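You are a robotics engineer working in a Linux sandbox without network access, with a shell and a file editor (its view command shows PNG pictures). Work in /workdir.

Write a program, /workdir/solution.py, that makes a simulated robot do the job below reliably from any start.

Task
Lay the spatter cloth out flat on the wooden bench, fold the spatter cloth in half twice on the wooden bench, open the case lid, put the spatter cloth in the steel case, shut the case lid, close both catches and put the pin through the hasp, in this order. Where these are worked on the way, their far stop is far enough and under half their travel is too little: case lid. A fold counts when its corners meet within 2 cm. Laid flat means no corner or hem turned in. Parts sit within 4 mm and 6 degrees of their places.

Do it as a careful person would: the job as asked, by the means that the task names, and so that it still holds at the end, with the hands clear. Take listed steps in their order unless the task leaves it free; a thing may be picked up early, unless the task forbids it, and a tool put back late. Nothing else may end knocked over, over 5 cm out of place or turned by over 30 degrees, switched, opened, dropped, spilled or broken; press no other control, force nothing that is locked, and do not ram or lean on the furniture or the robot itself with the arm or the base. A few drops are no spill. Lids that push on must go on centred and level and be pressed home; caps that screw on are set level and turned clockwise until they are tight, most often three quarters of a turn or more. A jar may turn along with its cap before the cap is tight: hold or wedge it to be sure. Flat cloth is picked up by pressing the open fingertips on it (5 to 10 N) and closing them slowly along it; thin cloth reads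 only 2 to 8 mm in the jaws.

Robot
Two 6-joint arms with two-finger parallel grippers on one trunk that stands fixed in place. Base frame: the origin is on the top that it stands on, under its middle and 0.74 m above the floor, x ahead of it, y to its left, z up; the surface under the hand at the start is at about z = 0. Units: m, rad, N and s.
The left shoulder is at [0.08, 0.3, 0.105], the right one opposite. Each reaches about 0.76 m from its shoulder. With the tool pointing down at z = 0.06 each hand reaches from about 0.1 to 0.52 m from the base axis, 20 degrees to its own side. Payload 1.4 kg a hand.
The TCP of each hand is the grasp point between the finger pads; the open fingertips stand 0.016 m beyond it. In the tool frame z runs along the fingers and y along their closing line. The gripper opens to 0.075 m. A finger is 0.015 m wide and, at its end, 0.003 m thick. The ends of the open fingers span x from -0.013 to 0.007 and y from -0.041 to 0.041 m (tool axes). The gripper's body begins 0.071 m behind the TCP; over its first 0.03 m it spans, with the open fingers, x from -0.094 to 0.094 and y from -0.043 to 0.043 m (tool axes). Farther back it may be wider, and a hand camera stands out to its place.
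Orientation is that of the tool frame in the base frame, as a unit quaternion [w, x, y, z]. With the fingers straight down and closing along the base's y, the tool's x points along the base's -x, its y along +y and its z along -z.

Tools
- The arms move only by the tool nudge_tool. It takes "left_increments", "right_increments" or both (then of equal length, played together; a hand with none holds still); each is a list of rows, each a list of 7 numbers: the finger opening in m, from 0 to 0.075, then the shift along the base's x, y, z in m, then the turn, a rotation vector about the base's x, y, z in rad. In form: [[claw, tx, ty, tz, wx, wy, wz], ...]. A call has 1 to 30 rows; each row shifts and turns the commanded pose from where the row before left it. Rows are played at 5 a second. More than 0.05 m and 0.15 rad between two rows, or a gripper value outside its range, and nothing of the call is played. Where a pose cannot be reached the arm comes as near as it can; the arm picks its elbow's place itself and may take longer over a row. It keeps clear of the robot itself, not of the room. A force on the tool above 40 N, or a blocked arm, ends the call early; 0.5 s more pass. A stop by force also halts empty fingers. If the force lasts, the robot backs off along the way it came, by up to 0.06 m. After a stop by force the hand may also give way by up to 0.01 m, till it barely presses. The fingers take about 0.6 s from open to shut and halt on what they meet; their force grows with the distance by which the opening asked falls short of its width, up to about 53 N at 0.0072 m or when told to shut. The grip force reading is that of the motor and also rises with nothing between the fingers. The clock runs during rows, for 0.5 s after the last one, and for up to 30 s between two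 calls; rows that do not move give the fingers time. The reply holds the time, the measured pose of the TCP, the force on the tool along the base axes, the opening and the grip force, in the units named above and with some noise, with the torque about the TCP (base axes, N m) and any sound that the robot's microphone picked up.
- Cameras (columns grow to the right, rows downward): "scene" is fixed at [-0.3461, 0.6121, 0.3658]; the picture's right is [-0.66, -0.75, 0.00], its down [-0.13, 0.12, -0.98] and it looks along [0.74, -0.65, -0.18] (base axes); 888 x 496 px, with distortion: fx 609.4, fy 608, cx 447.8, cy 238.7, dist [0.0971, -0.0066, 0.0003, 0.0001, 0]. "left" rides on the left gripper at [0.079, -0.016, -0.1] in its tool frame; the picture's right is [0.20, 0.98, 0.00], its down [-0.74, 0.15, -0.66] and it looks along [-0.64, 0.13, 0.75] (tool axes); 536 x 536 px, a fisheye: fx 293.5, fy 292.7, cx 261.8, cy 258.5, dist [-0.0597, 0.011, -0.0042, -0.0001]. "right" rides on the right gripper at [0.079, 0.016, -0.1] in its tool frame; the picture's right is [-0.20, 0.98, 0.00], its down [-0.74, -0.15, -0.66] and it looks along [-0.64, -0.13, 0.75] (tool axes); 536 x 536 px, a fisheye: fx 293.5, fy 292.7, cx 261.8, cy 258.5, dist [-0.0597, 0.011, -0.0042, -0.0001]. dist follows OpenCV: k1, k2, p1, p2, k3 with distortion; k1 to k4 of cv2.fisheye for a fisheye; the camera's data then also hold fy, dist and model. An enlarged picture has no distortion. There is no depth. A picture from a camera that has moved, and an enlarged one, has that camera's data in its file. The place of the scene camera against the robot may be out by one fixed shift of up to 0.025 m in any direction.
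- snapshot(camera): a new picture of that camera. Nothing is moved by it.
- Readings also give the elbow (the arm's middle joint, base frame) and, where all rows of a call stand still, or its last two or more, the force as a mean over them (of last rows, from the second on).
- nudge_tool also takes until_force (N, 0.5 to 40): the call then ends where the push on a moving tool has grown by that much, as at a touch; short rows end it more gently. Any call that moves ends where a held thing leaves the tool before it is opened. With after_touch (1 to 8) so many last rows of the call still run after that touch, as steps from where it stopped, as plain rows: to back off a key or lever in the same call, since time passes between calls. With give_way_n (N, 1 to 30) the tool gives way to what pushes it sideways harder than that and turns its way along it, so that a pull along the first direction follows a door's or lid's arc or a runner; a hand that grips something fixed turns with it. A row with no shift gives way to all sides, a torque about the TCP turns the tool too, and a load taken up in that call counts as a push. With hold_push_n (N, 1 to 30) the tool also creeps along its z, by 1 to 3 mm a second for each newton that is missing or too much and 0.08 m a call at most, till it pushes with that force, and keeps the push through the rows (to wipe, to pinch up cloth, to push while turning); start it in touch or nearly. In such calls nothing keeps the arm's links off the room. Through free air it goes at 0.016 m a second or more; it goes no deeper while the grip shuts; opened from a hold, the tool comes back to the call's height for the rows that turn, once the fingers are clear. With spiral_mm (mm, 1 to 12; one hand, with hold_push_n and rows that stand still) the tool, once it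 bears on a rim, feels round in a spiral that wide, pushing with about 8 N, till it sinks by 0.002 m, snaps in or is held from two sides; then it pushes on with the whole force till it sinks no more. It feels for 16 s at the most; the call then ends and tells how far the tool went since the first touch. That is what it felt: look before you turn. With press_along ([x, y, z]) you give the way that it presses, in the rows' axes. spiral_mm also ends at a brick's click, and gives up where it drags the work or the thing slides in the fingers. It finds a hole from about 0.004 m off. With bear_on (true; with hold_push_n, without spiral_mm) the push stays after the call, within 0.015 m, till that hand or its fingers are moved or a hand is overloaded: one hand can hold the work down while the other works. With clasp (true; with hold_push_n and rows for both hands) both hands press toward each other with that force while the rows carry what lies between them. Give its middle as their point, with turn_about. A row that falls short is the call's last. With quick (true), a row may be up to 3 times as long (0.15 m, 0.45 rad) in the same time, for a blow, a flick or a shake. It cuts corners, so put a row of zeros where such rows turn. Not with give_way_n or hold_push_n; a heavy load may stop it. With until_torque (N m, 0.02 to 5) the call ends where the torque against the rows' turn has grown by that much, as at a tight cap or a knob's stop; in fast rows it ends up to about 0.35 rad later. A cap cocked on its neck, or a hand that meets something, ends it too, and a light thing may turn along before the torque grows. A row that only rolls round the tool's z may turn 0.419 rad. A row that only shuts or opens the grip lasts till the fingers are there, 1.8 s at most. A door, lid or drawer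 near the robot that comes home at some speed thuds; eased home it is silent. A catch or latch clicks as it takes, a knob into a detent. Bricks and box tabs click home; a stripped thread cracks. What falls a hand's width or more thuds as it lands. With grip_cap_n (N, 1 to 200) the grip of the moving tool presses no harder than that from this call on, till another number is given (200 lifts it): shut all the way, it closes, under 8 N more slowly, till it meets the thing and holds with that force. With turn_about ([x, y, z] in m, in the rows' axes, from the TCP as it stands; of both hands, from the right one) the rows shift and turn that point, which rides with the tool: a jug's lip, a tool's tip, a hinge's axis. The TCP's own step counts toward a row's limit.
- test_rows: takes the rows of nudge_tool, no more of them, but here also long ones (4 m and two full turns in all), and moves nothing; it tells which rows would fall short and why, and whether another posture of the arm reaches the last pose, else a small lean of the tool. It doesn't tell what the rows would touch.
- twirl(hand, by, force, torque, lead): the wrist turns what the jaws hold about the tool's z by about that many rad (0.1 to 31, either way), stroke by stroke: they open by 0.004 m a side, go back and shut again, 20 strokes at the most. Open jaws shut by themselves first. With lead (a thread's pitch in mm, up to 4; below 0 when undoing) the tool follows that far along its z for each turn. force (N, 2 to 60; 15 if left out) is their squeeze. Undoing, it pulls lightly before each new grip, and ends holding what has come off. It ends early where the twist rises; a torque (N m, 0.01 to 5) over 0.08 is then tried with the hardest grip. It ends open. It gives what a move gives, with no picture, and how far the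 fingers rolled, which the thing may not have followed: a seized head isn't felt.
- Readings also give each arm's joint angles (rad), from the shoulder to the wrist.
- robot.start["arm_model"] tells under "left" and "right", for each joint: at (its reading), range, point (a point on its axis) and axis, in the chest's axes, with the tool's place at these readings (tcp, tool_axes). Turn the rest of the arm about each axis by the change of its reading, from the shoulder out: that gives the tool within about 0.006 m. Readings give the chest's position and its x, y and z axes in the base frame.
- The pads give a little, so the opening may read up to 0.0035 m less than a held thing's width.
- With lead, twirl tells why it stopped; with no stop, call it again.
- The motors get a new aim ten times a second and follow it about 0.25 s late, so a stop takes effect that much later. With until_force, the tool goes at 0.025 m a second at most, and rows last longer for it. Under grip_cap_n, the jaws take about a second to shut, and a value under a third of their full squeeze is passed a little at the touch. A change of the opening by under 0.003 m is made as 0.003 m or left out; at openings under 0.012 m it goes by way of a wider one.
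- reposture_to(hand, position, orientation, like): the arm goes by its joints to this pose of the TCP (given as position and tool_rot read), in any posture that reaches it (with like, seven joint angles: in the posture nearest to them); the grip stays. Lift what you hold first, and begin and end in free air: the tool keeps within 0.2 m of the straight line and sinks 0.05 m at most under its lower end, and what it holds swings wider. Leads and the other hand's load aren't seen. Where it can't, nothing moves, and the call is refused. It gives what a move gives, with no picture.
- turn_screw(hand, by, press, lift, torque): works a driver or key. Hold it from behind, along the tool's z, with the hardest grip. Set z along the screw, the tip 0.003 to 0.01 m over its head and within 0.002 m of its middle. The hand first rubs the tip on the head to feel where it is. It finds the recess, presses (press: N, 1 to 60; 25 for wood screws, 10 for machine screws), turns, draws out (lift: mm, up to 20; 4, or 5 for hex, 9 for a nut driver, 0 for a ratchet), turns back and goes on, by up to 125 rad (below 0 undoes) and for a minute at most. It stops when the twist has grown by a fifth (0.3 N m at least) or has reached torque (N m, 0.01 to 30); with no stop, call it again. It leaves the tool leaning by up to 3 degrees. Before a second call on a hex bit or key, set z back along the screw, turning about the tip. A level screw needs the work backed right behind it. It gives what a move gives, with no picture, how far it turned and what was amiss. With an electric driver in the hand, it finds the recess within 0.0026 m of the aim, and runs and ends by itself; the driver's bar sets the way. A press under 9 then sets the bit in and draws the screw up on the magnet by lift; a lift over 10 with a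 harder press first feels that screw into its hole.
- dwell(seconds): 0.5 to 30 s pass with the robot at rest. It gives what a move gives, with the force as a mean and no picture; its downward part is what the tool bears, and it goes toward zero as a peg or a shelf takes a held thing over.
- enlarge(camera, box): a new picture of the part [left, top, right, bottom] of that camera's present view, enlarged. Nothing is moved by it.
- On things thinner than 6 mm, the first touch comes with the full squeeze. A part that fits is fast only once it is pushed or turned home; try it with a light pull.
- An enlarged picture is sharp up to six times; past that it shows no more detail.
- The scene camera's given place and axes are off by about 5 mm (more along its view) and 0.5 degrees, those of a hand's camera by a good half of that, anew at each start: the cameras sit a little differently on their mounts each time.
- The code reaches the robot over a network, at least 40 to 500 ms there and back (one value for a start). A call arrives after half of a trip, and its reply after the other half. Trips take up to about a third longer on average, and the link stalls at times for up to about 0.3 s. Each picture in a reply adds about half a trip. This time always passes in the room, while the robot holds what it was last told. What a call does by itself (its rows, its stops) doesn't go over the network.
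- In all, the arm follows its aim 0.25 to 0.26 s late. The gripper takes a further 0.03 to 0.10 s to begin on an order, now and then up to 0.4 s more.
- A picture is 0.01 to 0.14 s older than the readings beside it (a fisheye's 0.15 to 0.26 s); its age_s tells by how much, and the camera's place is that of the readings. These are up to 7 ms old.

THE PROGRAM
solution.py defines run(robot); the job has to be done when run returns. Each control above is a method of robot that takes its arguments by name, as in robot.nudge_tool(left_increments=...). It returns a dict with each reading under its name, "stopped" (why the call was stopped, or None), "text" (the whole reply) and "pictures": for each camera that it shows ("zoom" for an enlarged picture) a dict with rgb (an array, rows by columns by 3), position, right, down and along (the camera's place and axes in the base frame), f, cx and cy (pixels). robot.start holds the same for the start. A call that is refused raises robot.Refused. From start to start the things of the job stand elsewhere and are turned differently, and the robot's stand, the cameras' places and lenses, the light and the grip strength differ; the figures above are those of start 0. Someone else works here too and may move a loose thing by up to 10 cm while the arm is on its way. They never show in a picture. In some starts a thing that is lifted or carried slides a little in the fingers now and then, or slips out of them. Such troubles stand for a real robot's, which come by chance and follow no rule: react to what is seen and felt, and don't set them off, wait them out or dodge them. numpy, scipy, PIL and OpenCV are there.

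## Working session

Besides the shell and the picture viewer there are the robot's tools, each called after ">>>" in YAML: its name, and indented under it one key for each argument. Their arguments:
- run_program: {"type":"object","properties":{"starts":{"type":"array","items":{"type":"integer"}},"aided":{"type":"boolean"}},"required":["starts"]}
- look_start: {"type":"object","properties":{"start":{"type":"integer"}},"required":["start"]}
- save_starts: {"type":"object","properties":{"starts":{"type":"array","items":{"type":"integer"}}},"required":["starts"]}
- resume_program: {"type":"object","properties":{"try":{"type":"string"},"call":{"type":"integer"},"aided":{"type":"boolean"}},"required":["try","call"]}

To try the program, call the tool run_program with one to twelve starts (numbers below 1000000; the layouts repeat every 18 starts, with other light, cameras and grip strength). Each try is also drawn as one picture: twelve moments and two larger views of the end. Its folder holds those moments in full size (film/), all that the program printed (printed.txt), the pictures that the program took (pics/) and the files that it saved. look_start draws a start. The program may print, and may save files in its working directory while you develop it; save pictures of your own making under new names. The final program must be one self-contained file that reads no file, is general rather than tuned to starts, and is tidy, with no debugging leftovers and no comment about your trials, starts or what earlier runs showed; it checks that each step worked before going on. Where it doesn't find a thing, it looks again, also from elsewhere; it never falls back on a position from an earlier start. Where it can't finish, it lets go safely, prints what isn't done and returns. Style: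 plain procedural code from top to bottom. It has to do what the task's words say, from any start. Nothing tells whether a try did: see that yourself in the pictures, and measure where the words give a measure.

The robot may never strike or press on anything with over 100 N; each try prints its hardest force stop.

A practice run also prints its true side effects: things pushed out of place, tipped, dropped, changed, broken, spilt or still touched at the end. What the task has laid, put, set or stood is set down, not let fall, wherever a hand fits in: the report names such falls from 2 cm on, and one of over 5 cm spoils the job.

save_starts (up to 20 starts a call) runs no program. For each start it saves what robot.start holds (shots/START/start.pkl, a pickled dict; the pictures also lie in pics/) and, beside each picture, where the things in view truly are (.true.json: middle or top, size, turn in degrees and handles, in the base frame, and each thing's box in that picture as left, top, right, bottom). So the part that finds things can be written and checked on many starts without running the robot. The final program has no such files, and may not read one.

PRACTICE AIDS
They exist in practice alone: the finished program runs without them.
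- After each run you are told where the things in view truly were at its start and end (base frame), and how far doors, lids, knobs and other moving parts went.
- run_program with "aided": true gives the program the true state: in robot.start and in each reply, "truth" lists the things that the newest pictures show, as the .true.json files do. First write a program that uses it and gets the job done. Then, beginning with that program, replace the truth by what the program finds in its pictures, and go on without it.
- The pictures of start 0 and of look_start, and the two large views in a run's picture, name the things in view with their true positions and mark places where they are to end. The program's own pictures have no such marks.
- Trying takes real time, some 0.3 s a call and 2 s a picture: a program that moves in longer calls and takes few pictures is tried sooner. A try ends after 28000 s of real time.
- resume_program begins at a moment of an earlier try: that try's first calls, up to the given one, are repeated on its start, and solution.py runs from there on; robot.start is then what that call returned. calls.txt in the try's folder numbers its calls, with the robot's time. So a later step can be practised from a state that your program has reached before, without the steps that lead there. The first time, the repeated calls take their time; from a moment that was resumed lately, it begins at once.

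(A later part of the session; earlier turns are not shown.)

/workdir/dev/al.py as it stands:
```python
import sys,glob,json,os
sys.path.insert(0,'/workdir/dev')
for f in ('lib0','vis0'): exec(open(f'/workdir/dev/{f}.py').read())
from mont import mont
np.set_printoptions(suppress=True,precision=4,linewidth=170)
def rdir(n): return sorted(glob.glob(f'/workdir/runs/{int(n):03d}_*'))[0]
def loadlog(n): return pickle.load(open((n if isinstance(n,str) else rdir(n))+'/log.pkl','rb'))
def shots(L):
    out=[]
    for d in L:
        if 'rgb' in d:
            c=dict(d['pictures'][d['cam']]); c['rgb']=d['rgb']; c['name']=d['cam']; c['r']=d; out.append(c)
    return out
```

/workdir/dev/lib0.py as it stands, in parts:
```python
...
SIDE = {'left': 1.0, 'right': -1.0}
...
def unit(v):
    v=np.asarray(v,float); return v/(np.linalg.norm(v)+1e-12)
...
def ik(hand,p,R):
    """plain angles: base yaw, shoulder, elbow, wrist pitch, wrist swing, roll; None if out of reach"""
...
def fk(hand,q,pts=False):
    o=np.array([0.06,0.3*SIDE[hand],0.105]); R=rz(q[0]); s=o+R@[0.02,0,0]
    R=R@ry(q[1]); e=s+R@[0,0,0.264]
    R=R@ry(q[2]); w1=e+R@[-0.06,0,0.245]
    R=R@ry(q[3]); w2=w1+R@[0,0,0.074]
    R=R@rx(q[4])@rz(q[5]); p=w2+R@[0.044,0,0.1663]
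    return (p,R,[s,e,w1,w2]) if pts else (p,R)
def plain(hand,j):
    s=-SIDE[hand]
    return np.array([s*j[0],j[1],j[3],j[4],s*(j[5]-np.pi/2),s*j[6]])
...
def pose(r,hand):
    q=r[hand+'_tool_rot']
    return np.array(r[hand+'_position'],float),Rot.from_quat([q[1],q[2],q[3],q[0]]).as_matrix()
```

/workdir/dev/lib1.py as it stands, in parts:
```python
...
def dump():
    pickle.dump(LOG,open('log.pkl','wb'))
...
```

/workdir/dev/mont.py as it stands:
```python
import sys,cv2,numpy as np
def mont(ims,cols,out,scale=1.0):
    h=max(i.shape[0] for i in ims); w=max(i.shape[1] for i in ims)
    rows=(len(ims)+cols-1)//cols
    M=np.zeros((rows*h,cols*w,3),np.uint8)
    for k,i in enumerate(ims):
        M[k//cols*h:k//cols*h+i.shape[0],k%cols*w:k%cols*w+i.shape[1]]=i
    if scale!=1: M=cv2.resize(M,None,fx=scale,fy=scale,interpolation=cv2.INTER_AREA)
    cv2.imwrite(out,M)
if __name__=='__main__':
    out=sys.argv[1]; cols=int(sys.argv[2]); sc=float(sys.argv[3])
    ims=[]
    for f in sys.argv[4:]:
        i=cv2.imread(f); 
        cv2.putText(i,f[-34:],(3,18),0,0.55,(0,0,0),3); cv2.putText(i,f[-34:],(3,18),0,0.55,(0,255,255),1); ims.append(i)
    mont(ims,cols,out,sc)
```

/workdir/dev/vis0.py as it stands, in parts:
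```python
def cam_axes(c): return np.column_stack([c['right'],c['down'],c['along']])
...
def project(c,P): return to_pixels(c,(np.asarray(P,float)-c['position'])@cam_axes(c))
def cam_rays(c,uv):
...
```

>>> run_program:
  starts: [0,2,7]
  aided: true

```text
start 0: the program ran to its end; ended at 153 s after 134 calls; force stops 0; side effects: none; picture: runs/005_start0/film.png
truly, at the start (base frame, m): spatter cloth middle [0.361, -0.178, 0.016], its own corners [[0.397, -0.097, 0.001], [0.461, -0.24, 0.001], [0.394, -0.152, 0.048], [0.254, -0.112, 0.001]], 30% lying open; wooden bench top [0.295, 0.2, 0.0], turned 90.0 degrees; case lid middle [0.37, 0.088, 0.054], turned to -0.0 degrees (shut 0.0, open 102.0); steel case top [0.37, 0.095, 0.004], turned 0.0 degrees; locking pin middle [0.114, 0.11, 0.008], turned 70.0 degrees; bracket rib middle [0.435, 0.34, 0.041], turned -90.0 degrees; clamp nut middle [0.345, 0.332, 0.022], turned -90.0 degrees; clamp strap middle [0.375, 0.39, 0.025], turned -90.0 degrees; clamp nut middle [0.27, 0.332, 0.022], turned -90.0 degrees; clamp strap middle [0.375, 0.446, 0.025], turned -90.0 degrees; box leaflet middle [0.589, -0.31, 0.133], turned -90.0 degrees; heel pin middle [0.26, 0.39, 0.025], turned -90.0 degrees; stop pin middle [0.2, 0.334, 0.035], turned -90.0 degrees; heel pin middle [0.26, 0.446, 0.025], turned -90.0 degrees; tee weld sample middle [0.295, -0.465, 0.022], turned -90.0 degrees; steel case middle [0.356, 0.083, 0.025], turned 0.0 degrees
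truly, at the end (base frame, m): spatter cloth middle [0.361, -0.178, 0.016], its own corners [[0.397, -0.097, 0.001], [0.461, -0.24, 0.001], [0.394, -0.152, 0.048], [0.254, -0.112, 0.001]], 30% lying open; wooden bench top [0.295, 0.2, 0.0], turned 90.0 degrees; case lid middle [0.37, 0.088, 0.054], turned to -0.0 degrees (shut 0.0, open 102.0); steel case top [0.37, 0.095, 0.004], turned 0.0 degrees; locking pin middle [0.114, 0.11, 0.008], turned 70.0 degrees; stop pin middle [0.2, 0.334, 0.035], turned -90.0 degrees; clamp nut middle [0.27, 0.332, 0.022], turned -90.0 degrees; stop pin middle [0.2, 0.39, 0.035], turned -90.0 degrees; heel pin middle [0.26, 0.39, 0.025], turned -90.0 degrees; clamp nut middle [0.345, 0.332, 0.022], turned -90.0 degrees; stop pin middle [0.2, 0.446, 0.035], turned -90.0 degrees; heel pin middle [0.26, 0.446, 0.025], turned -90.0 degrees; butt weld sample middle [0.21, -0.439, 0.018], turned -90.0 degrees; clamp strap middle [0.375, 0.39, 0.025], turned -90.0 degrees; tee weld sample middle [0.295, -0.465, 0.022], turned -90.0 degrees; clamp strap middle [0.375, 0.446, 0.025], turned -90.0 degrees
truly, parts that move: case lid turns from 0 (shut) to 102 (open) degrees: -0 at the start, -0 to -0 on the way, -0 at the end; near case catch turns from 0 (shut) to 50 (open) degrees: 50 at the start, 50 to 50 on the way, 50 at the end; far case catch turns from 0 (shut) to 50 (open) degrees: 50 at the start, 50 to 50 on the way, 50 at the end
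 ] F [-0.3, -0.6, 0.3] w 0.075 None
still left t=116.2 wall=174 at [0.2936 0.0566 0.1767] err [0.1 0.5 0.5] [0.6 0.1 0. ] F [0.5, -1.2, 0.8] w 0.075 None
view left t=118.6 wall=178 at [0.2892 0.1516 0.2551] err [-1.3 -0.  -3.7] [ 0.5  0.1 -0.3] F [-2.1, -1.2, -2.5] w 0.075 None
still left t=119.6 wall=179 at [0.2894 0.1517 0.2556] err [-1.1  0.1 -3.2] [ 0.5  0.1 -0.3] F [-1.1, 0.9, -1.4] w 0.075 None
view left t=121.8 wall=183 at [0.1845 0.1608 0.2809] err [ 1.3 -1.5 -2. ] [-0.3  0.6  0.6] F [0.8, -0.6, -1.2] w 0.075 None
still left t=122.8 wall=184 at [0.1845 0.1607 0.281 ] err [ 1.3 -1.6 -1.9] [-0.3  0.7  0.5] F [0.6, 0.0, -0.4] w 0.075 None
view left t=124.8 wall=187 at [0.212  0.0955 0.3803] err [-1.4  1.9 -0.6] [0.4 0.3 0.3] F [-1.2, 0.7, -2.4] w 0.075 None
still left t=125.8 wall=188 at [0.2122 0.0956 0.3804] err [-1.2  2.  -0.5] [0.4 0.3 0.3] F [-0.6, 0.0, -1.7] w 0.075 None
view left t=127.7 wall=191 at [0.2259 0.12   0.3549] err [-0.1  0.4 -0.5] [-0.2 -0.2 -0.2] F [-0.1, -1.4, 0.7] w 0.075 None
still left t=128.7 wall=192 at [0.2256 0.1198 0.3548] err [-0.4  0.2 -0.6] [-0.2 -0.2 -0.2] F [0.6, 0.0, -0.4] w 0.075 None
view left t=131.1 wall=196 at [0.3287 0.1359 0.2876] err [-1.5  1.6  2.2] [-0.  -1.  -0.4] F [-0.3, -0.6, 0.6] w 0.075 None
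still left t=132.1 wall=197 at [0.3287 0.1359 0.2875] err [-1.5  1.6  2.1] [ 0.1 -1.  -0.4] F [-0.3, 0.2, 0.5] w 0.075 None
view left t=133.9 wall=201 at [0.319  0.1965 0.2611] err [-0.4  0.8 -1.9] [0.6 0.2 0.4] F [1.3, -0.4, 2.3] w 0.075 None
still left t=134.9 wall=202 at [0.319  0.1965 0.261 ] err [-0.4  0.8 -2. ] [0.6 0.2 0.4] F [0.6, 0.1, 1.0] w 0.075 None
view left t=137.1 wall=206 at [0.2806 0.2132 0.1287] err [-2.  -0.1  1.3] [ 0.3 -0.3  0.2] F [-1.8, 0.2, -0.6] w 0.075 None
still left t=138.1 wall=208 at [0.2807 0.2136 0.1285] err [-1.9  0.3  1.1] [ 0.4 -0.2  0.2] F [-0.2, -0.7, 0.6] w 0.075 None
view left t=143.5 wall=215 at [0.2527 0.1853 0.1863] err [-0.  -1.1  1.5] [-0.8  0.1  0.4] F [-0.1, 0.0, 0.5] w 0.075 None
still left t=144.5 wall=216 at [0.2529 0.1854 0.1863] err [ 0.2 -1.   1.5] [-0.8  0.   0.4] F [-0.1, -0.2, 0.4] w 0.075 None
view left t=146.8 wall=220 at [0.3205 0.1389 0.3606] err [-2.6  2.7 -4.7] [ 0.2  0.7 -0.3] F [-0.1, 0.7, -1.6] w 0.075 None
still left t=147.7 wall=222 at [0.3205 0.1389 0.3606] err [-2.6  2.7 -4.7] [ 0.2  0.7 -0.3] F [-1.0, -0.9, -1.7] w 0.075 None
home left t=153.2 wall=228 at [0.2529 0.3302 0.1612] err [2.9 0.2 1.2] [ 0.1 -0.9 -0.5] F [-0.2, -0.9, -0.2] w 0.075 None

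start 2: the program ran to its end; ended at 136 s after 134 calls; force stops 0; side effects: none; picture: runs/005_start2/film.png
truly, at the start (base frame, m): spatter cloth middle [0.256, -0.228, 0.018], its own corners [[0.28, -0.148, 0.001], [0.352, -0.274, 0.001], [0.302, -0.223, 0.034], [0.147, -0.174, 0.001]], 28% lying open; wooden bench top [0.245, 0.2, 0.0], turned 90.0 degrees; case lid middle [0.32, 0.088, 0.054], turned to -0.0 degrees (shut 0.0, open 102.0); steel case top [0.32, 0.095, 0.004], turned 0.0 degrees; locking pin middle [0.157, -0.052, 0.008], turned -169.0 degrees; bracket rib middle [0.385, 0.34, 0.041], turned -90.0 degrees; box leaflet middle [0.539, -0.31, 0.133], turned -90.0 degrees; clamp nut middle [0.295, 0.332, 0.022], turned -90.0 degrees; clamp strap middle [0.325, 0.39, 0.025], turned -90.0 degrees; clamp strap middle [0.325, 0.446, 0.025], turned -90.0 degrees; clamp nut middle [0.22, 0.332, 0.022], turned -90.0 degrees; heel pin middle [0.21, 0.39, 0.025], turned -90.0 degrees; steel case middle [0.306, 0.083, 0.025], turned 0.0 degrees; tee weld sample middle [0.245, -0.465, 0.022], turned -90.0 degrees; heel pin middle [0.21, 0.446, 0.025], turned -90.0 degrees; far case catch middle [0.39, -0.053, 0.03], turned to 50.0 degrees (shut 0.0, open 50.0)
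truly, at the end (base frame, m): spatter cloth middle [0.256, -0.228, 0.018], its own corners [[0.28, -0.148, 0.001], [0.352, -0.274, 0.001], [0.302, -0.223, 0.034], [0.147, -0.174, 0.001]], 28% lying open; wooden bench top [0.245, 0.2, 0.0], turned 90.0 degrees; case lid middle [0.32, 0.088, 0.054], turned to -0.0 degrees (shut 0.0, open 102.0); locking pin middle [0.157, -0.052, 0.008], turned -169.0 degrees; clamp nut middle [0.22, 0.332, 0.022], turned -90.0 degrees; clamp nut middle [0.295, 0.332, 0.022], turned -90.0 degrees; heel pin middle [0.21, 0.39, 0.025], turned -90.0 degrees; stop pin middle [0.15, 0.334, 0.035], turned -90.0 degrees; clamp strap middle [0.325, 0.39, 0.025], turned -90.0 degrees; stop pin middle [0.15, 0.39, 0.035], turned -90.0 degrees; heel pin middle [0.21, 0.446, 0.025], turned -90.0 degrees; bracket rib middle [0.385, 0.34, 0.041], turned -90.0 degrees; clamp strap middle [0.325, 0.446, 0.025], turned -90.0 degrees; stop pin middle [0.15, 0.446, 0.035], turned -90.0 degrees; tee weld sample middle [0.245, -0.465, 0.022], turned -90.0 degrees; butt weld sample middle [0.16, -0.439, 0.018], turned -90.0 degrees
truly, parts that move: case lid turns from 0 (shut) to 102 (open) degrees: -0 at the start, -0 to -0 on the way, -0 at the end; far case catch turns from 0 (shut) to 50 (open) degrees: 50 at the start, 50 to 50 on the way, 50 at the end; near case catch turns from 0 (shut) to 50 (open) degrees: 50 at the start, 50 to 50 on the way, 50 at the end
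 F [-0.5, 1.8, -0.6] w 0.075 None
still left t=104.0 wall=164 at [0.252 0.187 0.182] err [-0.7  0.6 -2.8] [ 0.1  0.6 -0. ] F [0.2, 0.7, -1.1] w 0.075 None
view left t=105.9 wall=169 at [0.2604 0.0492 0.3483] err [ 1.8 -0.1 -0.3] [-0.3  0.4 -0.1] F [0.0, 0.0, -0.7] w 0.075 None
still left t=106.8 wall=170 at [0.2603 0.0491 0.3483] err [ 1.7 -0.2 -0.3] [-0.3  0.4 -0.1] F [0.6, 0.9, -0.5] w 0.075 None
view left t=112.7 wall=178 at [0.283  0.2136 0.1272] err [ 0.4  0.3 -0.2] [ 0.7 -0.1 -0.2] F [1.5, 0.6, 0.4] w 0.075 None
still left t=113.6 wall=180 at [0.283  0.2136 0.1271] err [ 0.4  0.3 -0.3] [ 0.7 -0.1 -0.2] F [1.2, 0.5, 0.0] w 0.075 None
view left t=115.1 wall=183 at [0.2301 0.1651 0.2297] err [ 2.2 -0.6 -3.5] [ 0.1  0.3 -0.3] F [0.1, 0.3, -1.5] w 0.075 None
still left t=116.0 wall=184 at [0.2301 0.1652 0.2296] err [ 2.2 -0.5 -3.6] [ 0.1  0.4 -0.2] F [-0.4, 0.3, 0.3] w 0.075 None
view left t=117.9 wall=188 at [0.186  0.1741 0.1446] err [ 4.  -0.8  1.2] [-0.4 -0.6 -0.1] F [-0.2, 0.1, 1.0] w 0.075 None
still left t=118.8 wall=189 at [0.186  0.1741 0.1446] err [ 4.  -0.8  1.2] [-0.5 -0.6 -0.1] F [1.2, 0.1, 0.9] w 0.075 None
view left t=120.1 wall=192 at [0.207  0.1331 0.156 ] err [-1.5  1.5 -4.7] [ 0.5  1.2 -0.1] F [0.4, -0.2, -0.1] w 0.075 None
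still left t=121.0 wall=194 at [0.207 0.133 0.156] err [-1.5  1.4 -4.7] [ 0.5  1.2 -0.2] F [1.2, -0.1, -0.9] w 0.075 None
view left t=122.5 wall=196 at [0.1841 0.1615 0.2817] err [ 0.9 -0.8 -1.2] [-0.1  0.3  0.1] F [-0.8, -0.5, 1.4] w 0.075 None
still left t=123.4 wall=197 at [0.1838 0.1614 0.2818] err [ 0.6 -0.9 -1.1] [-0.1  0.3  0.1] F [-0.1, -0.8, -0.1] w 0.075 None
view left t=125.1 wall=200 at [0.2985 0.1093 0.3033] err [-1.3  1.8 -0.5] [ 0.3 -0.2 -0.1] F [-1.3, -0.5, -2.8] w 0.075 None
still left t=126.0 wall=202 at [0.2986 0.1092 0.3031] err [-1.2  1.7 -0.7] [ 0.4 -0.3 -0.1] F [-1.0, -0.6, -1.2] w 0.075 None
view left t=128.0 wall=206 at [0.2895 0.0281 0.1501] err [0.9 0.  3.7] [-0.6 -0.1 -0.1] F [-0.8, 2.5, -0.5] w 0.075 None
still left t=128.9 wall=207 at [0.2899 0.0283 0.1488] err [1.3 0.2 2.4] [-0.3 -0.1 -0. ] F [0.1, 0.1, 0.7] w 0.075 None
view left t=132.2 wall=212 at [0.2095 0.1728 0.1787] err [ 1.6 -1.3  0.4] [-0.2  0.2  0.3] F [0.1, -0.7, 1.3] w 0.075 None
still left t=133.1 wall=213 at [0.2093 0.1726 0.1787] err [ 1.4 -1.5  0.4] [-0.2  0.2  0. ] F [-0.3, -0.6, 0.5] w 0.075 None
home left t=135.8 wall=218 at [0.2497 0.3298 0.1593] err [-0.3 -0.2 -0.7] [ 0.3 -0.5  0.2] F [-1.4, 0.6, -0.7] w 0.075 None

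start 7: the program ran to its end; ended at 139 s after 134 calls; force stops 0; side effects: none; picture: runs/005_start7/film.png
truly, at the start (base frame, m): spatter cloth middle [0.381, -0.283, 0.021], its own corners [[0.446, -0.232, 0.002], [0.417, -0.383, 0.001], [0.398, -0.347, 0.066], [0.313, -0.163, 0.004]], 28% lying open; wooden bench top [0.345, 0.15, 0.0], turned 90.0 degrees; case lid middle [0.42, 0.038, 0.054], turned to -0.0 degrees (shut 0.0, open 102.0); steel case top [0.42, 0.045, 0.004], turned 0.0 degrees; locking pin middle [0.248, 0.154, 0.008], turned 152.0 degrees; clamp nut middle [0.395, 0.282, 0.022], turned -90.0 degrees; clamp strap middle [0.425, 0.34, 0.025], turned -90.0 degrees; bracket rib middle [0.485, 0.29, 0.041], turned -90.0 degrees; clamp nut middle [0.32, 0.282, 0.022], turned -90.0 degrees; heel pin middle [0.31, 0.34, 0.025], turned -90.0 degrees; clamp strap middle [0.425, 0.396, 0.025], turned -90.0 degrees; heel pin middle [0.31, 0.396, 0.025], turned -90.0 degrees; stop pin middle [0.25, 0.284, 0.035], turned -90.0 degrees; stop pin middle [0.25, 0.34, 0.035], turned -90.0 degrees; stop pin middle [0.25, 0.396, 0.035], turned -90.0 degrees; near case catch middle [0.35, -0.103, 0.03], turned to 50.0 degrees (shut 0.0, open 50.0)
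truly, at the end (base frame, m): spatter cloth middle [0.381, -0.283, 0.021], its own corners [[0.446, -0.232, 0.002], [0.417, -0.383, 0.001], [0.398, -0.347, 0.066], [0.313, -0.163, 0.004]], 28% lying open; wooden bench top [0.345, 0.15, 0.0], turned 90.0 degrees; case lid middle [0.42, 0.038, 0.054], turned to -0.0 degrees (shut 0.0, open 102.0); steel case top [0.42, 0.045, 0.004], turned 0.0 degrees; locking pin middle [0.248, 0.154, 0.008], turned 152.0 degrees; stop pin middle [0.25, 0.34, 0.035], turned -90.0 degrees; stop pin middle [0.25, 0.284, 0.035], turned -90.0 degrees; stop pin middle [0.25, 0.396, 0.035], turned -90.0 degrees; heel pin middle [0.31, 0.34, 0.025], turned -90.0 degrees; heel pin middle [0.31, 0.396, 0.025], turned -90.0 degrees; clamp nut middle [0.32, 0.282, 0.022], turned -90.0 degrees; clamp nut middle [0.395, 0.282, 0.022], turned -90.0 degrees; butt weld sample middle [0.26, -0.489, 0.018], turned -90.0 degrees; clamp strap middle [0.425, 0.34, 0.025], turned -90.0 degrees; clamp strap middle [0.425, 0.396, 0.025], turned -90.0 degrees; tee weld sample middle [0.345, -0.515, 0.022], turned -90.0 degrees
truly, parts that move: case lid turns from 0 (shut) to 102 (open) degrees: -0 at the start, -0 to -0 on the way, -0 at the end; near case catch turns from 0 (shut) to 50 (open) degrees: 50 at the start, 50 to 50 on the way, 50 at the end; far case catch turns from 0 (shut) to 50 (open) degrees: 50 at the start, 50 to 50 on the way, 50 at the end
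9] w 0.0749 None
still left t=104.3 wall=160 at [0.2246 0.1177 0.3554] err [-1.4 -1.9 -0. ] [-0.2 -0.3 -0.9] F [-0.2, -0.8, -1.5] w 0.0749 None
view left t=105.9 wall=163 at [0.2486 0.0084 0.3679] err [-0.8  1.  -1.6] [ 0.3  0.  -0. ] F [1.9, -0.4, -0.3] w 0.0749 None
still left t=106.8 wall=165 at [0.2485 0.0082 0.3678] err [-0.9  0.8 -1.7] [ 0.3  0.  -0.2] F [0.5, 0.8, -1.4] w 0.0749 None
view left t=108.5 wall=168 at [ 0.2145 -0.0127  0.242 ] err [1.1 2.3 4.9] [-0.5  0.  -0.2] F [0.7, 1.0, 1.9] w 0.0749 None
still left t=109.4 wall=169 at [ 0.2142 -0.0128  0.2418] err [0.8 2.2 4.7] [-0.5  0.  -0.2] F [0.6, 0.5, 1.0] w 0.0749 None
view left t=111.4 wall=174 at [ 0.3759 -0.0335  0.1939] err [-4.   3.5  2.7] [0.  0.1 0.2] F [-2.3, 3.4, -1.6] w 0.0749 None
still left t=112.3 wall=174 at [ 0.3764 -0.0338  0.1942] err [-3.5  3.2  3. ] [-0.1  0.   0.2] F [-0.7, 1.4, -0.8] w 0.0749 None
view left t=115.3 wall=179 at [0.3194 0.0786 0.2029] err [ 1.7 -0.7 -2.2] [ 0.3 -0.5 -0.5] F [0.4, 0.2, 0.4] w 0.0749 None
still left t=116.2 wall=180 at [0.3193 0.0787 0.2029] err [ 1.6 -0.6 -2.2] [ 0.3 -0.5 -0.5] F [1.3, 0.1, 0.4] w 0.0749 None
view left t=118.5 wall=184 at [0.2896 0.1293 0.1905] err [-1.8 -1.8  1.3] [-0.4  0.7  0. ] F [-0.3, -0.5, 0.9] w 0.0749 None
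still left t=119.4 wall=185 at [0.2897 0.1296 0.1903] err [-1.7 -1.5  1.1] [-0.1  0.7 -0.1] F [0.1, 0.1, -0.1] w 0.0749 None
view left t=122.2 wall=189 at [0.3031 0.1    0.1806] err [0.3 2.  1.4] [ 0.1 -0.1  0.7] F [0.4, -0.4, 1.2] w 0.0749 None
still left t=123.0 wall=191 at [0.303  0.0997 0.1806] err [0.2 1.7 1.4] [ 0.1 -0.1  0.6] F [0.4, 0.4, 0.4] w 0.0749 None
view left t=124.7 wall=194 at [0.3381 0.1653 0.1574] err [-1.   1.5 -1.5] [0.4 0.1 0.2] F [-2.7, -0.6, -0.7] w 0.0749 None
still left t=125.6 wall=195 at [0.3381 0.1653 0.1575] err [-1.   1.5 -1.4] [0.4 0.  0.1] F [-1.4, -0.4, -1.1] w 0.0749 None
view left t=127.4 wall=199 at [0.3227 0.1929 0.1858] err [-0.2 -1.6  0.9] [-0.1  0.3 -0.3] F [0.7, -0.2, 0.8] w 0.0749 None
still left t=128.3 wall=200 at [0.3226 0.1929 0.1858] err [-0.3 -1.6  0.9] [-0.1  0.4 -0.5] F [0.3, -0.2, 1.1] w 0.0749 None
view left t=132.4 wall=206 at [0.3243 0.1352 0.3628] err [ 1.2 -1.  -2.5] [-0.2  0.4  0.3] F [0.8, 0.6, -2.0] w 0.0749 None
still left t=133.3 wall=207 at [0.3243 0.1352 0.3629] err [ 1.2 -1.  -2.4] [-0.2  0.4  0.3] F [0.2, 0.3, -0.1] w 0.0749 None
home left t=138.5 wall=214 at [0.2524 0.3304 0.1627] err [2.4 0.4 2.7] [ 0.5 -0.9 -0.5] F [0.1, -0.8, 1.1] w 0.0749 None
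```

```bash
cd /workdir; ls runs
```

```text
002_start9
003_start0
004_start0
005_start0
005_start2
005_start7
```

>>> save_starts:
  starts: [18,36,54,27,45,35]

```text
shots/18: start.pkl, pics/000_scene.true.json, pics/000_right.true.json, pics/000_left.true.json
shots/36: start.pkl, pics/000_scene.true.json, pics/000_right.true.json, pics/000_left.true.json
shots/54: start.pkl, pics/000_scene.true.json, pics/000_right.true.json, pics/000_left.true.json
shots/27: start.pkl, pics/000_scene.true.json, pics/000_right.true.json, pics/000_left.true.json
shots/45: start.pkl, pics/000_scene.true.json, pics/000_right.true.json, pics/000_left.true.json
shots/35: start.pkl, pics/000_scene.true.json, pics/000_right.true.json, pics/000_left.true.json
```

```bash
cd /workdir; python3 -c "
import json,pickle,numpy as np
for s in (0,18,36,54,9,27,45,17,35):
    T={}
    for c in ['scene','left','right']:
        for t in json.load(open(f'shots/{s}/pics/000_{c}.true.json'))['things']: T.setdefault(t['name'],t)
    d=pickle.load(open(f'shots/{s}/start.pkl','rb'))
    print(s,T['spatter cloth']['own_corners'],T['case lid']['pivot'],T.get('locking pin',{}).get('centre'),d['pictures']['scene']['position'],d['right_position'])
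"
python3 dev/mont.py dev/a.png 8 0.45 $(ls runs/005_start0/pics/*.png | grep -v 000_ | head -40)
```

```text
0 [[0.397, -0.097, 0.001], [0.461, -0.24, 0.001], [0.394, -0.152, 0.048], [0.254, -0.112, 0.001]] [0.37, 0.21, 0.05] [0.114, 0.11, 0.008] [-0.3461  0.6121  0.3658] [0.3991, -0.2961, 0.1273]
18 [[0.397, -0.097, 0.001], [0.461, -0.24, 0.001], [0.394, -0.152, 0.048], [0.254, -0.112, 0.001]] [0.37, 0.21, 0.05] None [0.1311 0.8322 0.4852] [0.3989, -0.296, 0.1274]
36 [[0.397, -0.097, 0.001], [0.461, -0.24, 0.001], [0.394, -0.152, 0.048], [0.254, -0.112, 0.001]] [0.37, 0.21, 0.05] [0.114, 0.11, 0.008] [-0.2929  0.5872  0.567 ] [0.399, -0.2959, 0.1274]
54 [[0.397, -0.097, 0.001], [0.461, -0.24, 0.001], [0.394, -0.152, 0.048], [0.254, -0.112, 0.001]] [0.37, 0.21, 0.05] [0.114, 0.11, 0.008] [-0.3424  0.5668  0.5082] [0.3991, -0.2958, 0.1273]
9 [[0.349, -0.159, 0.001], [0.426, -0.289, 0.001], [0.328, -0.169, 0.022], [0.223, -0.171, 0.001]] [0.37, 0.21, 0.05] [0.316, -0.084, 0.008] [-0.0077 -0.1407  1.0365] [0.3977, -0.2967, 0.1206]
27 [[0.349, -0.159, 0.001], [0.426, -0.289, 0.001], [0.328, -0.169, 0.022], [0.223, -0.171, 0.001]] [0.37, 0.21, 0.05] [0.316, -0.084, 0.008] [0.1129 0.152  1.0736] [0.3978, -0.2967, 0.1208]
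45 [[0.349, -0.159, 0.001], [0.426, -0.289, 0.001], [0.328, -0.169, 0.022], [0.223, -0.171, 0.001]] [0.37, 0.21, 0.05] [0.316, -0.084, 0.008] [0.2119 0.8375 0.4979] [0.3979, -0.2968, 0.1206]
17 [[0.337, -0.094, 0.001], [0.374, -0.229, 0.001], [0.361, -0.15, 0.062], [0.203, -0.057, 0.001]] [0.32, 0.31, 0.05] [0.078, 0.104, 0.008] [-0.8624  0.5385  0.5177] [0.3975, -0.2959, 0.121]
35 [[0.337, -0.094, 0.001], [0.374, -0.229, 0.001], [0.361, -0.15, 0.062], [0.203, -0.057, 0.001]] [0.32, 0.31, 0.05] None [0.1573 0.8846 0.5336] [0.3974, -0.2958, 0.1208]
```

View /workdir/dev/a.png

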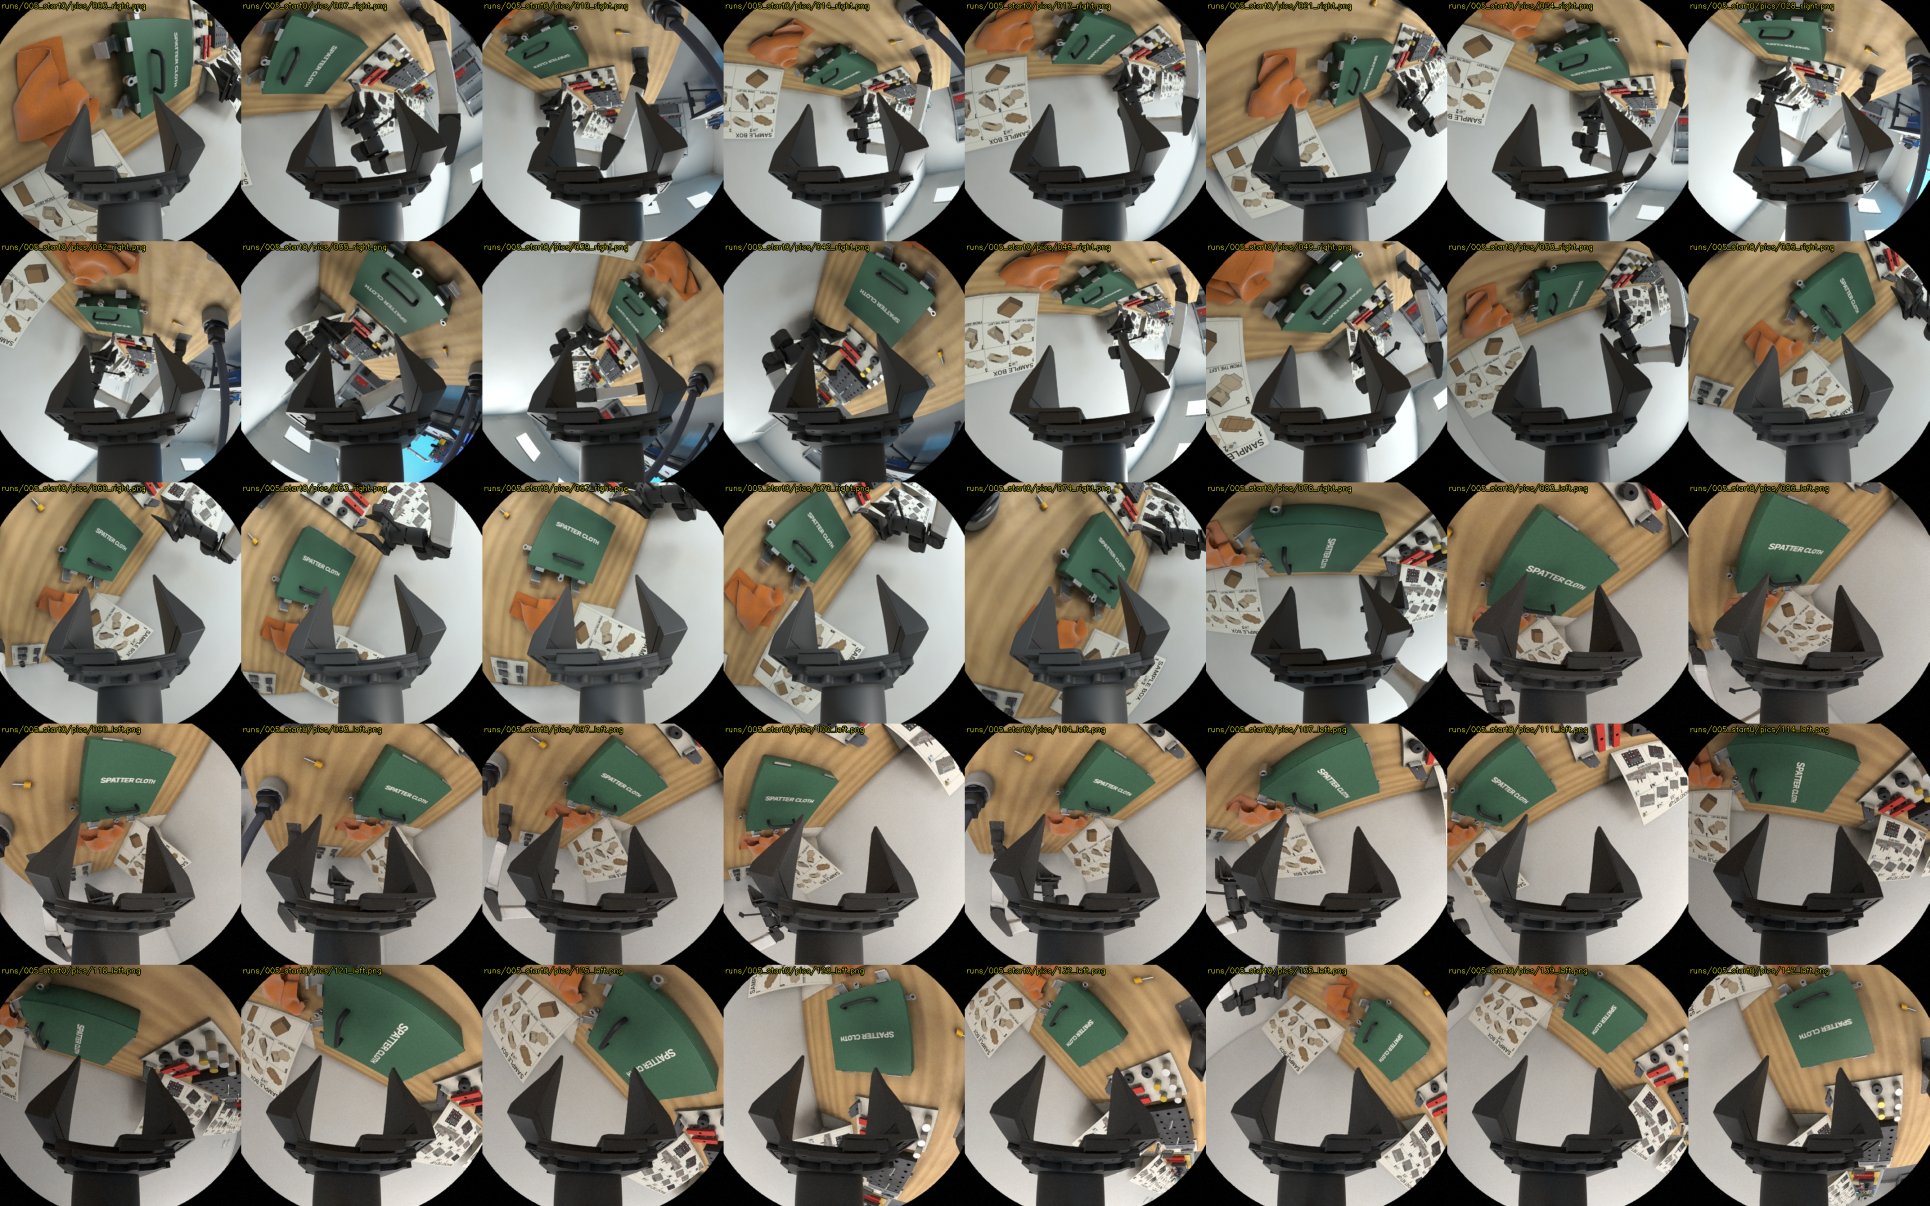

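```bash
cd /workdir; cat > dev/sfm.py <<'E'
exec(open('/workdir/dev/al.py').read())
from scipy.optimize import least_squares
from scipy.sparse import lil_matrix
def gripmask(cs):
    g=np.array([cv2.cvtColor(c['rgb'],cv2.COLOR_RGB2GRAY) for c in cs]).astype(np.float32)
    m=(np.percentile(g,80,axis=0)<105).astype(np.uint8)
    return cv2.dilate(m,np.ones((7,7),np.uint8))==0
def features(c,mask,C):
    # SIFT on several rectified planes
    out=[]; sift=cv2.SIFT_create(contrastThreshold=0.02)
    g=cv2.cvtColor(c['rgb'],cv2.COLOR_RGB2GRAY)
    sl=unit([0.15,0,0.265])
    planes=[(C+[-0.13,-0.18,0.055],[1,0,0],[0,1,0],0.26,0.32),(C+[-0.5,-0.7,0.01],[1,0,0],[0,1,0],0.8,1.4),(C+[0.12,-0.65,0],sl,[0,1,0],0.34,0.5),(C+[0.15,0.27,0],sl,[0,1,0],0.34,0.55)]
    for k,(o,a,b,la,lb) in enumerate(planes):
        res=0.0008 if k!=1 else 0.001
        A,B=np.meshgrid(np.arange(0,la,res),np.arange(0,lb,res),indexing='ij')
        P=o+A[...,None]*np.array(a)+B[...,None]*np.array(b)
        uv=project(c,P).astype(np.float32)
        im=cv2.remap(g,uv[...,0],uv[...,1],cv2.INTER_CUBIC)
        m=cv2.remap(mask.astype(np.uint8),uv[...,0],uv[...,1],cv2.INTER_NEAREST)
        d=P-c['position']; n=np.cross(a,b); dist=np.linalg.norm(d,axis=-1)
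        m&=((np.abs(d@n)/dist>0.35)&(dist<0.7)).astype(np.uint8)
        m=cv2.erode(m,np.ones((13,13),np.uint8))
        kp=sift.detect(im,m); seen=set(); kp2=[]
        for p in kp:
            key=(round(p.pt[0]),round(p.pt[1]))
            if key in seen or p.size>25: continue
            seen.add(key); p.angle=0; kp2.append(p)
        if not kp2: out.append(None); continue
        kp2,de=sift.compute(im,kp2)
        pt=np.array([p.pt for p in kp2])-0.25
        P=o+pt[:,1:2]*res*np.array(a)+pt[:,0:1]*res*np.array(b)
        out.append((P,project(c,P),de))
    return out
def tracks(cs,F):
    par={}
    def find(x):
        while par.setdefault(x,x)!=x: par[x]=par[par[x]]; x=par[x]
        return x
    bf=cv2.BFMatcher()
    for i in range(len(cs)):
        for j in range(i):
            for k in range(4):
                a,b=F[i][k],F[j][k]
                if a is None or b is None or len(a[0])<5 or len(b[0])<5: continue
                ms=[m for m,n in bf.knnMatch(a[2],b[2],k=2) if m.distance<0.7*n.distance and np.linalg.norm(a[0][m.queryIdx]-b[0][m.trainIdx])<0.12]
                if len(ms)<8: continue
                ua=cam_rays(cs[i],a[1][[m.queryIdx for m in ms]]); ub=cam_rays(cs[j],b[1][[m.trainIdx for m in ms]])
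                H,inl=cv2.findHomography(ua[:,:2]/ua[:,2:],ub[:,:2]/ub[:,2:],cv2.RANSAC,0.008)
                if inl is None or inl.sum()<8: continue
                for m,o in zip(ms,inl.ravel()):
                    if o: par[find((i,k,m.queryIdx))]=find((j,k,m.trainIdx))
    G={}
    for x in list(par): G.setdefault(find(x),[]).append(x)
    obs=[]; X=[]; K=[]
    for g in G.values():
        if len(g)<3 or len(set(x[0] for x in g))<len(g): continue
        for i,k,n in g: obs.append((i,len(X),*F[i][k][1][n]))
        X.append(np.mean([F[i][k][0][n] for i,k,n in g],0)); K.append(g[0][1])
    return np.array(obs),np.array(X),np.array(K)
if __name__=='__main__':
    for s in sys.argv[1:]:
        L=loadlog(f'/workdir/runs/005_start{s}'); cs=shots(L)
        T=[t for d in L for t in d.get('truth',[]) if t['name']=='case lid'][0]
        C=np.array(T['pivot'])-[0,0.115,0.05]
        M={h:gripmask([c for c in cs if c['name']==h]) for h in SIDE}
        F=[features(c,M[c['name']],C) for c in cs]
        obs,X,K=tracks(cs,F)
        print(s,len(X),np.bincount(K),np.bincount(obs[:,0].astype(int)))
        for c in cs: c.pop('rgb'); c['r'].pop('rgb')
        pickle.dump((cs,obs,X,K,C,M),open(f'/workdir/dev/sfm{s}.pkl','wb'))
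E
time python3 dev/sfm.py 0 2 7
```

```text
0 1542 [269 551 541 181] [234 199 187 330 399 238 335 127 177  89 128 140 318 197 248 303 328 287 231 245 271 370 225 222 125 173 177 265 141 192 343 431 192 533 539 293 286 329 385 229 277 408
 213 305]
2 1724 [321 488 845  70] [449 460 475 216 234 417 327 432 448 392 367 304 269 517 264 449 232 332 119 129 185 179  94 125 220 186 182 213 234 290 214  98  94  99 196 331 298 387 172 166 257 359
 189 173]
7 1078 [199 341 387 151] [168 215 132 174 169 178 111 206 175 275 175 174 160 112 117 112  52  99  46 176 118  75 271 195 255 175 201 245 135 276 217 342 355 277 183 288 326 313 182 321 257 146
  91 230]
real	1m28.500s
user	1m30.476s
sys	0m13.759s
```

```bash
cd /workdir; cat > dev/ba.py <<'E'
exec(open('/workdir/dev/al.py').read())
from scipy.optimize import least_squares
import scipy.sparse as sp
def skew(v):
    z=np.zeros(v.shape[:-1]); return np.stack([np.stack([z,-v[...,2],v[...,1]],-1),np.stack([v[...,2],z,-v[...,0]],-1),np.stack([-v[...,1],v[...,0],z],-1)],-2)
def ba(cs,obs,X,iters=25):
    I=obs[:,0].astype(int); J=obs[:,1].astype(int); n=len(cs); m=len(X)
    b=np.zeros((len(obs),3))
    for i,c in enumerate(cs): b[I==i]=cam_rays(c,obs[I==i,2:])
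    e1=np.cross(b,[0,1,0.01]); e1/=np.linalg.norm(e1,axis=1)[:,None]; E=np.stack([e1,np.cross(b,e1)],1)
    P=np.array([c['position'] for c in cs]); R=Rot.from_matrix([cam_axes(c) for c in cs]).as_matrix(); P0=P.copy(); R0=R.copy(); X=X.copy(); X0=X.copy()
    for it in range(iters):
        d=X[J]-P[I]; L=np.linalg.norm(d,axis=1); u=d/L[:,None]
        Ew=E@R[I].transpose(0,2,1)
        r=(Ew@u[...,None])[...,0]*293
        JX=Ew@(np.eye(3)-u[:,:,None]*u[:,None,:])/L[:,None,None]*293
        JC=np.concatenate([-JX,Ew@skew(u)*293],2)
        sig=max(0.4,20*0.6**it); w=1/(1+(r**2).sum(1)/sig**2)/0.3**2
        U=np.zeros((n,6,6)); np.add.at(U,I,w[:,None,None]*JC.transpose(0,2,1)@JC)
        V=np.zeros((m,3,3)); np.add.at(V,J,w[:,None,None]*JX.transpose(0,2,1)@JX); V+=np.eye(3)/0.3**2
        gc=np.zeros((n,6)); np.add.at(gc,I,w[:,None]*(JC.transpose(0,2,1)@r[...,None])[...,0])
        gx=np.zeros((m,3)); np.add.at(gx,J,w[:,None]*(JX.transpose(0,2,1)@r[...,None])[...,0]); gx+=(X-X0)/0.3**2
        pw=np.array([1/0.02**2]*3+[1/0.1**2]*3); U+=np.diag(pw); gc+=pw*np.hstack([P-P0,Rot.from_matrix(R@R0.transpose(0,2,1)).as_rotvec()])
        W=np.zeros((n,m,6,3)); W[I,J]=w[:,None,None]*JC.transpose(0,2,1)@JX
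        Vi=np.linalg.inv(V); Y=(W@Vi).transpose(0,2,1,3).reshape(6*n,3*m); Wm=W.transpose(0,2,1,3).reshape(6*n,3*m)
        Sx=sp.block_diag(U).toarray()-Y@Wm.T
        dc=-np.linalg.solve(Sx,gc.ravel()-Y@gx.ravel())
        dx=-(Vi@(gx+(Wm.T@dc).reshape(m,3))[...,None])[...,0]; dc=dc.reshape(n,6)
        P+=dc[:,:3]; R=Rot.from_rotvec(dc[:,3:]).as_matrix()@R; X+=dx
    print('median px',np.median(np.linalg.norm(r,axis=1)),'inl',(np.linalg.norm(r,axis=1)<1).mean())
    return P,R,X
if __name__=='__main__':
  for s in sys.argv[1:]:
    cs,obs,X,K,C,M=pickle.load(open(f'/workdir/dev/sfm{s}.pkl','rb'))
    P,R,X=ba(cs,obs,X)
    pickle.dump((cs,P,R,X,K,C),open(f'/workdir/dev/ba{s}.pkl','wb'))
E
time python3 dev/ba.py 0 2 7
cat > dev/fit.py <<'E'
exec(open('/workdir/dev/al.py').read())
from scipy.optimize import least_squares
def torque(h,q):
    def U(q):
        p,R,(s,e,w1,w2)=fk(h,q,True)
        return 9.81*(1.4*(s+e)[2]/2+1.0*(e+w1)[2]/2+0.45*(w1+w2)[2]/2+0.35*w2[2]+0.7*(w2+R[:,2]*0.06)[2])
    return np.array([-(U(q+1e-4*np.eye(6)[k])-U(q))/1e-4 for k in range(6)])
for s in sys.argv[1:]:
    cs,P,R,X,K,C=pickle.load(open(f'/workdir/dev/ba{s}.pkl','rb'))
    H=[c['name'] for c in cs]
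    Q=[ik(h,*pose(c['r'],h)) for h,c in zip(H,cs)]
    Q2=[plain(h,c['r'][h+'_joint angles']) for h,c in zip(H,cs)]
    TC=[]
    for h,c in zip(H,cs):
        p,Rt=pose(c['r'],h); TC.append((Rt.T@(c['position']-p),Rt.T@cam_axes(c)))
    TC={h:(np.mean([t[0] for t,g in zip(TC,H) if g==h],0),Rot.from_matrix([t[1] for t,g in zip(TC,H) if g==h]).mean().as_matrix()) for h in SIDE}
    TQ=[torque(h,q) for h,q in zip(H,Q2)]
    def res(x,flex):
        G=Rot.from_rotvec(x[:3]).as_matrix(); out=[]
        for i,h in enumerate(H):
            y=x[7:31] if h=='left' else x[31:55]
            p,Rt=fk(h,Q2[i]+y[:6]+flex*y[12:18]*TQ[i])
            cp=p+Rt@(TC[h][0]+y[6:9]); cR=Rt@Rot.from_rotvec(y[9:12]).as_matrix()@TC[h][1]
            out.append(np.r_[(G@P[i]*(1+x[6])+x[3:6]-cp)*1000,np.degrees(Rot.from_matrix(G@R[i]@cR.T).as_rotvec())*4])
        pr=np.r_[x[7:],x[13:16]*200,x[37:40]*200,x[16:19]*100,x[40:43]*100]
        return np.r_[np.ravel(out),pr]
    for flex in (0,1):
        f=least_squares(res,np.zeros(55),args=(flex,)); r=f.fun[:6*len(H)].reshape(-1,6)
        print(s,'flex',flex,'rms mm',r[:,:3].std(0),'deg',r[:,3:].std(0)/4,'scale',f.x[6])
        for y in (f.x[7:31],f.x[31:55]): print('  off',np.degrees(y[:6]).round(2),'cam',(y[6:9]*1000).round(1),np.degrees(y[9:12]).round(2),'flex',np.degrees(y[12:18]).round(2))
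        G=Rot.from_rotvec(f.x[:3]).as_matrix(); XX=X@G.T*(1+f.x[6])+f.x[3:6]
        x=XX[K==0]; x=x[(abs(x[:,0]-C[0])<0.08)&(abs(x[:,1]-C[1]-0.02)<0.02)]; print('  text',np.median(x,0)-C)
E
python3 dev/fit.py 0 2 7
```

```text
median px 0.2039947465799099 inl 0.9140946502057613
median px 0.21491010031642047 inl 0.9283105410685467
median px 0.21469851907419957 inl 0.9138823529411765
real	0m3.378s
user	0m6.240s
sys	0m0.188s
Traceback (most recent call last):
  File "/workdir/dev/fit.py", line 11, in <module>
    Q=[ik(h,*pose(c['r'],h)) for h,c in zip(H,cs)]
             ~~~~^^^^^^^^^^
  File "<string>", line 49, in pose
KeyError: 'right_tool_rot'
```

```bash
cd /workdir; python3 - <<'E'
exec(open('dev/al.py').read())
L=loadlog('/workdir/runs/005_start0')
print({k:v for k,v in L[2].items() if k not in('rgb','truth')})
E
cat >> dev/al.py <<'E'
def shots(L):
    out=[]; last=None
    for d in L:
        if 'left_position' in d: last=d
        if 'rgb' in d:
            c=dict(d['pictures'][d['cam']]); c['rgb']=d['rgb']; c['name']=d['cam']; c['r']=last; c['truth']=d.get('truth'); c['tag']=d['tag']; out.append(c)
    return out
E
python3 - <<'E'
exec(open('/workdir/dev/al.py').read())
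for s in (0,2,7):
    cs=shots(loadlog(f'/workdir/runs/005_start{s}'))
    d=list(pickle.load(open(f'/workdir/dev/ba{s}.pkl','rb')))
    for a,b in zip(d[0],cs): a['r']=b['r']
    pickle.dump(d,open(f'/workdir/dev/ba{s}.pkl','wb'))
E
python3 dev/fit.py 0 2 7
```

```text
{'stopped': None, 'text': 'taken', 'taken': '', 'pictures': {'right': {'position': array([ 0.2605, -0.147 ,  0.2296]), 'right': array([0.1966, 0.8401, 0.5055]), 'down': array([ 0.7381, -0.4662,  0.4877]), 'along': array([ 0.6454,  0.2772, -0.7117]), 'f': 293.5, 'cx': 261.8, 'cy': 258.5, 'fy': 292.7, 'dist': array([-0.0597,  0.011 , -0.0042, -0.0001]), 'model': 'fisheye', 'age_s': 0.221}}, 'tag': '', 'cmd': {'left': (array([0.3983, 0.2957, 0.1161]), array([[-0.9999, -0.    , -0.012 ],
       [ 0.    ,  1.    , -0.006 ],
       [ 0.012 , -0.006 , -0.9999]])), 'right': (array([ 0.3367, -0.1074,  0.1379]), array([[-0.9999, -0.0123,  0.0074],
       [-0.0066,  0.8516,  0.5241],
       [-0.0127,  0.524 , -0.8516]]))}, 'cam': 'right'}
0 flex 0 rms mm [0.5486 0.6299 0.4794] deg [0.2279 0.1228 0.1468] scale -0.006315616967675185
  off [ 2.4   0.36 -0.32  3.4   0.06 -1.22] cam [-2.7  2.2  1.1] [-0.37 -0.25 -0.05] flex [-0. -0.  0.  0. -0.  0.]
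  off [ 1.81  0.37 -1.31 -2.42 -1.24  0.74] cam [ 2.6 -0.8 -3.8] [ 0.23 -0.02  0.03] flex [0. 0. 0. 0. 0. 0.]
  text [-0.0108  0.0319  0.0579]
0 flex 1 rms mm [0.5491 0.4932 0.3994] deg [0.151  0.1278 0.1566] scale -0.004507631249333317
  off [ 2.35  0.28  0.09  3.06  0.17 -1.29] cam [-2.5  2.2  1.3] [-0.36 -0.24 -0.05] flex [-0.    0.03 -0.03  0.27  0.35  0.  ]
  off [ 1.73  0.06 -2.62 -2.41 -1.3   0.76] cam [ 2.8 -0.9 -3.9] [ 0.16 -0.01  0.03] flex [0.   0.05 0.29 0.06 1.21 0.  ]
  text [-0.0131  0.031   0.0559]
2 flex 0 rms mm [0.8498 0.6902 0.5116] deg [0.1702 0.1469 0.1586] scale 0.0039761312281290685
  off [-1.77  0.37 -0.13 -0.64 -2.22  1.95] cam [1.2 0.  0.6] [-0.02 -0.15 -0.  ] flex [-0. -0.  0. -0. -0. -0.]
  off [-1.19  1.14  0.02  2.49 -0.36 -3.06] cam [ 3.1  2.2 -5.6] [ 0.19 -0.17 -0.05] flex [0. 0. 0. 0. 0. 0.]
  text [-0.0054  0.0164  0.0521]
2 flex 1 rms mm [0.7709 0.5866 0.5236] deg [0.0992 0.1104 0.1427] scale 0.00506271648735606
  off [-1.77  0.2  -1.09 -0.7  -2.12  1.98] cam [1.3 0.  0.8] [-0.04 -0.17 -0.01] flex [0.   0.04 0.23 0.2  1.66 0.  ]
  off [-1.14  0.79  1.04  1.9  -0.42 -2.86] cam [ 3.3  2.  -5.8] [ 0.17 -0.12 -0.05] flex [-0.    0.04 -0.1   0.5  -0.17  0.  ]
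  text [-0.0063  0.0168  0.0505]
7 flex 0 rms mm [0.7507 0.6139 0.739 ] deg [0.1653 0.1356 0.1654] scale -0.0126651874780807
  off [-1.03  0.25  0.05 -1.92  0.83 -1.14] cam [ 0.8 -1.5  0.3] [-0.11  0.19  0.04] flex [-0. -0.  0. -0. -0.  0.]
  off [-1.45  0.34  0.1   1.87  0.16  1.03] cam [-0.6 -2.  -0. ] [ 0.1  -0.04  0.05] flex [0. 0. 0. 0. 0. 0.]
  text [-0.0082  0.0125  0.0541]
7 flex 1 rms mm [0.6548 0.5451 0.6079] deg [0.1153 0.1107 0.1627] scale -0.010886438572445825
  off [-1.11  0.12  0.32 -2.24  0.92 -1.22] cam [ 0.9 -1.4  0.5] [-0.1   0.21  0.04] flex [0.   0.02 0.03 0.07 0.57 0.  ]
  off [-1.49 -0.17  0.88  1.27  0.11  1.14] cam [-0.5 -2.1 -0.4] [ 0.02 -0.05  0.06] flex [-0.    0.06 -0.02  0.54  1.62  0.  ]
  text [-0.0092  0.0118  0.0511]
```

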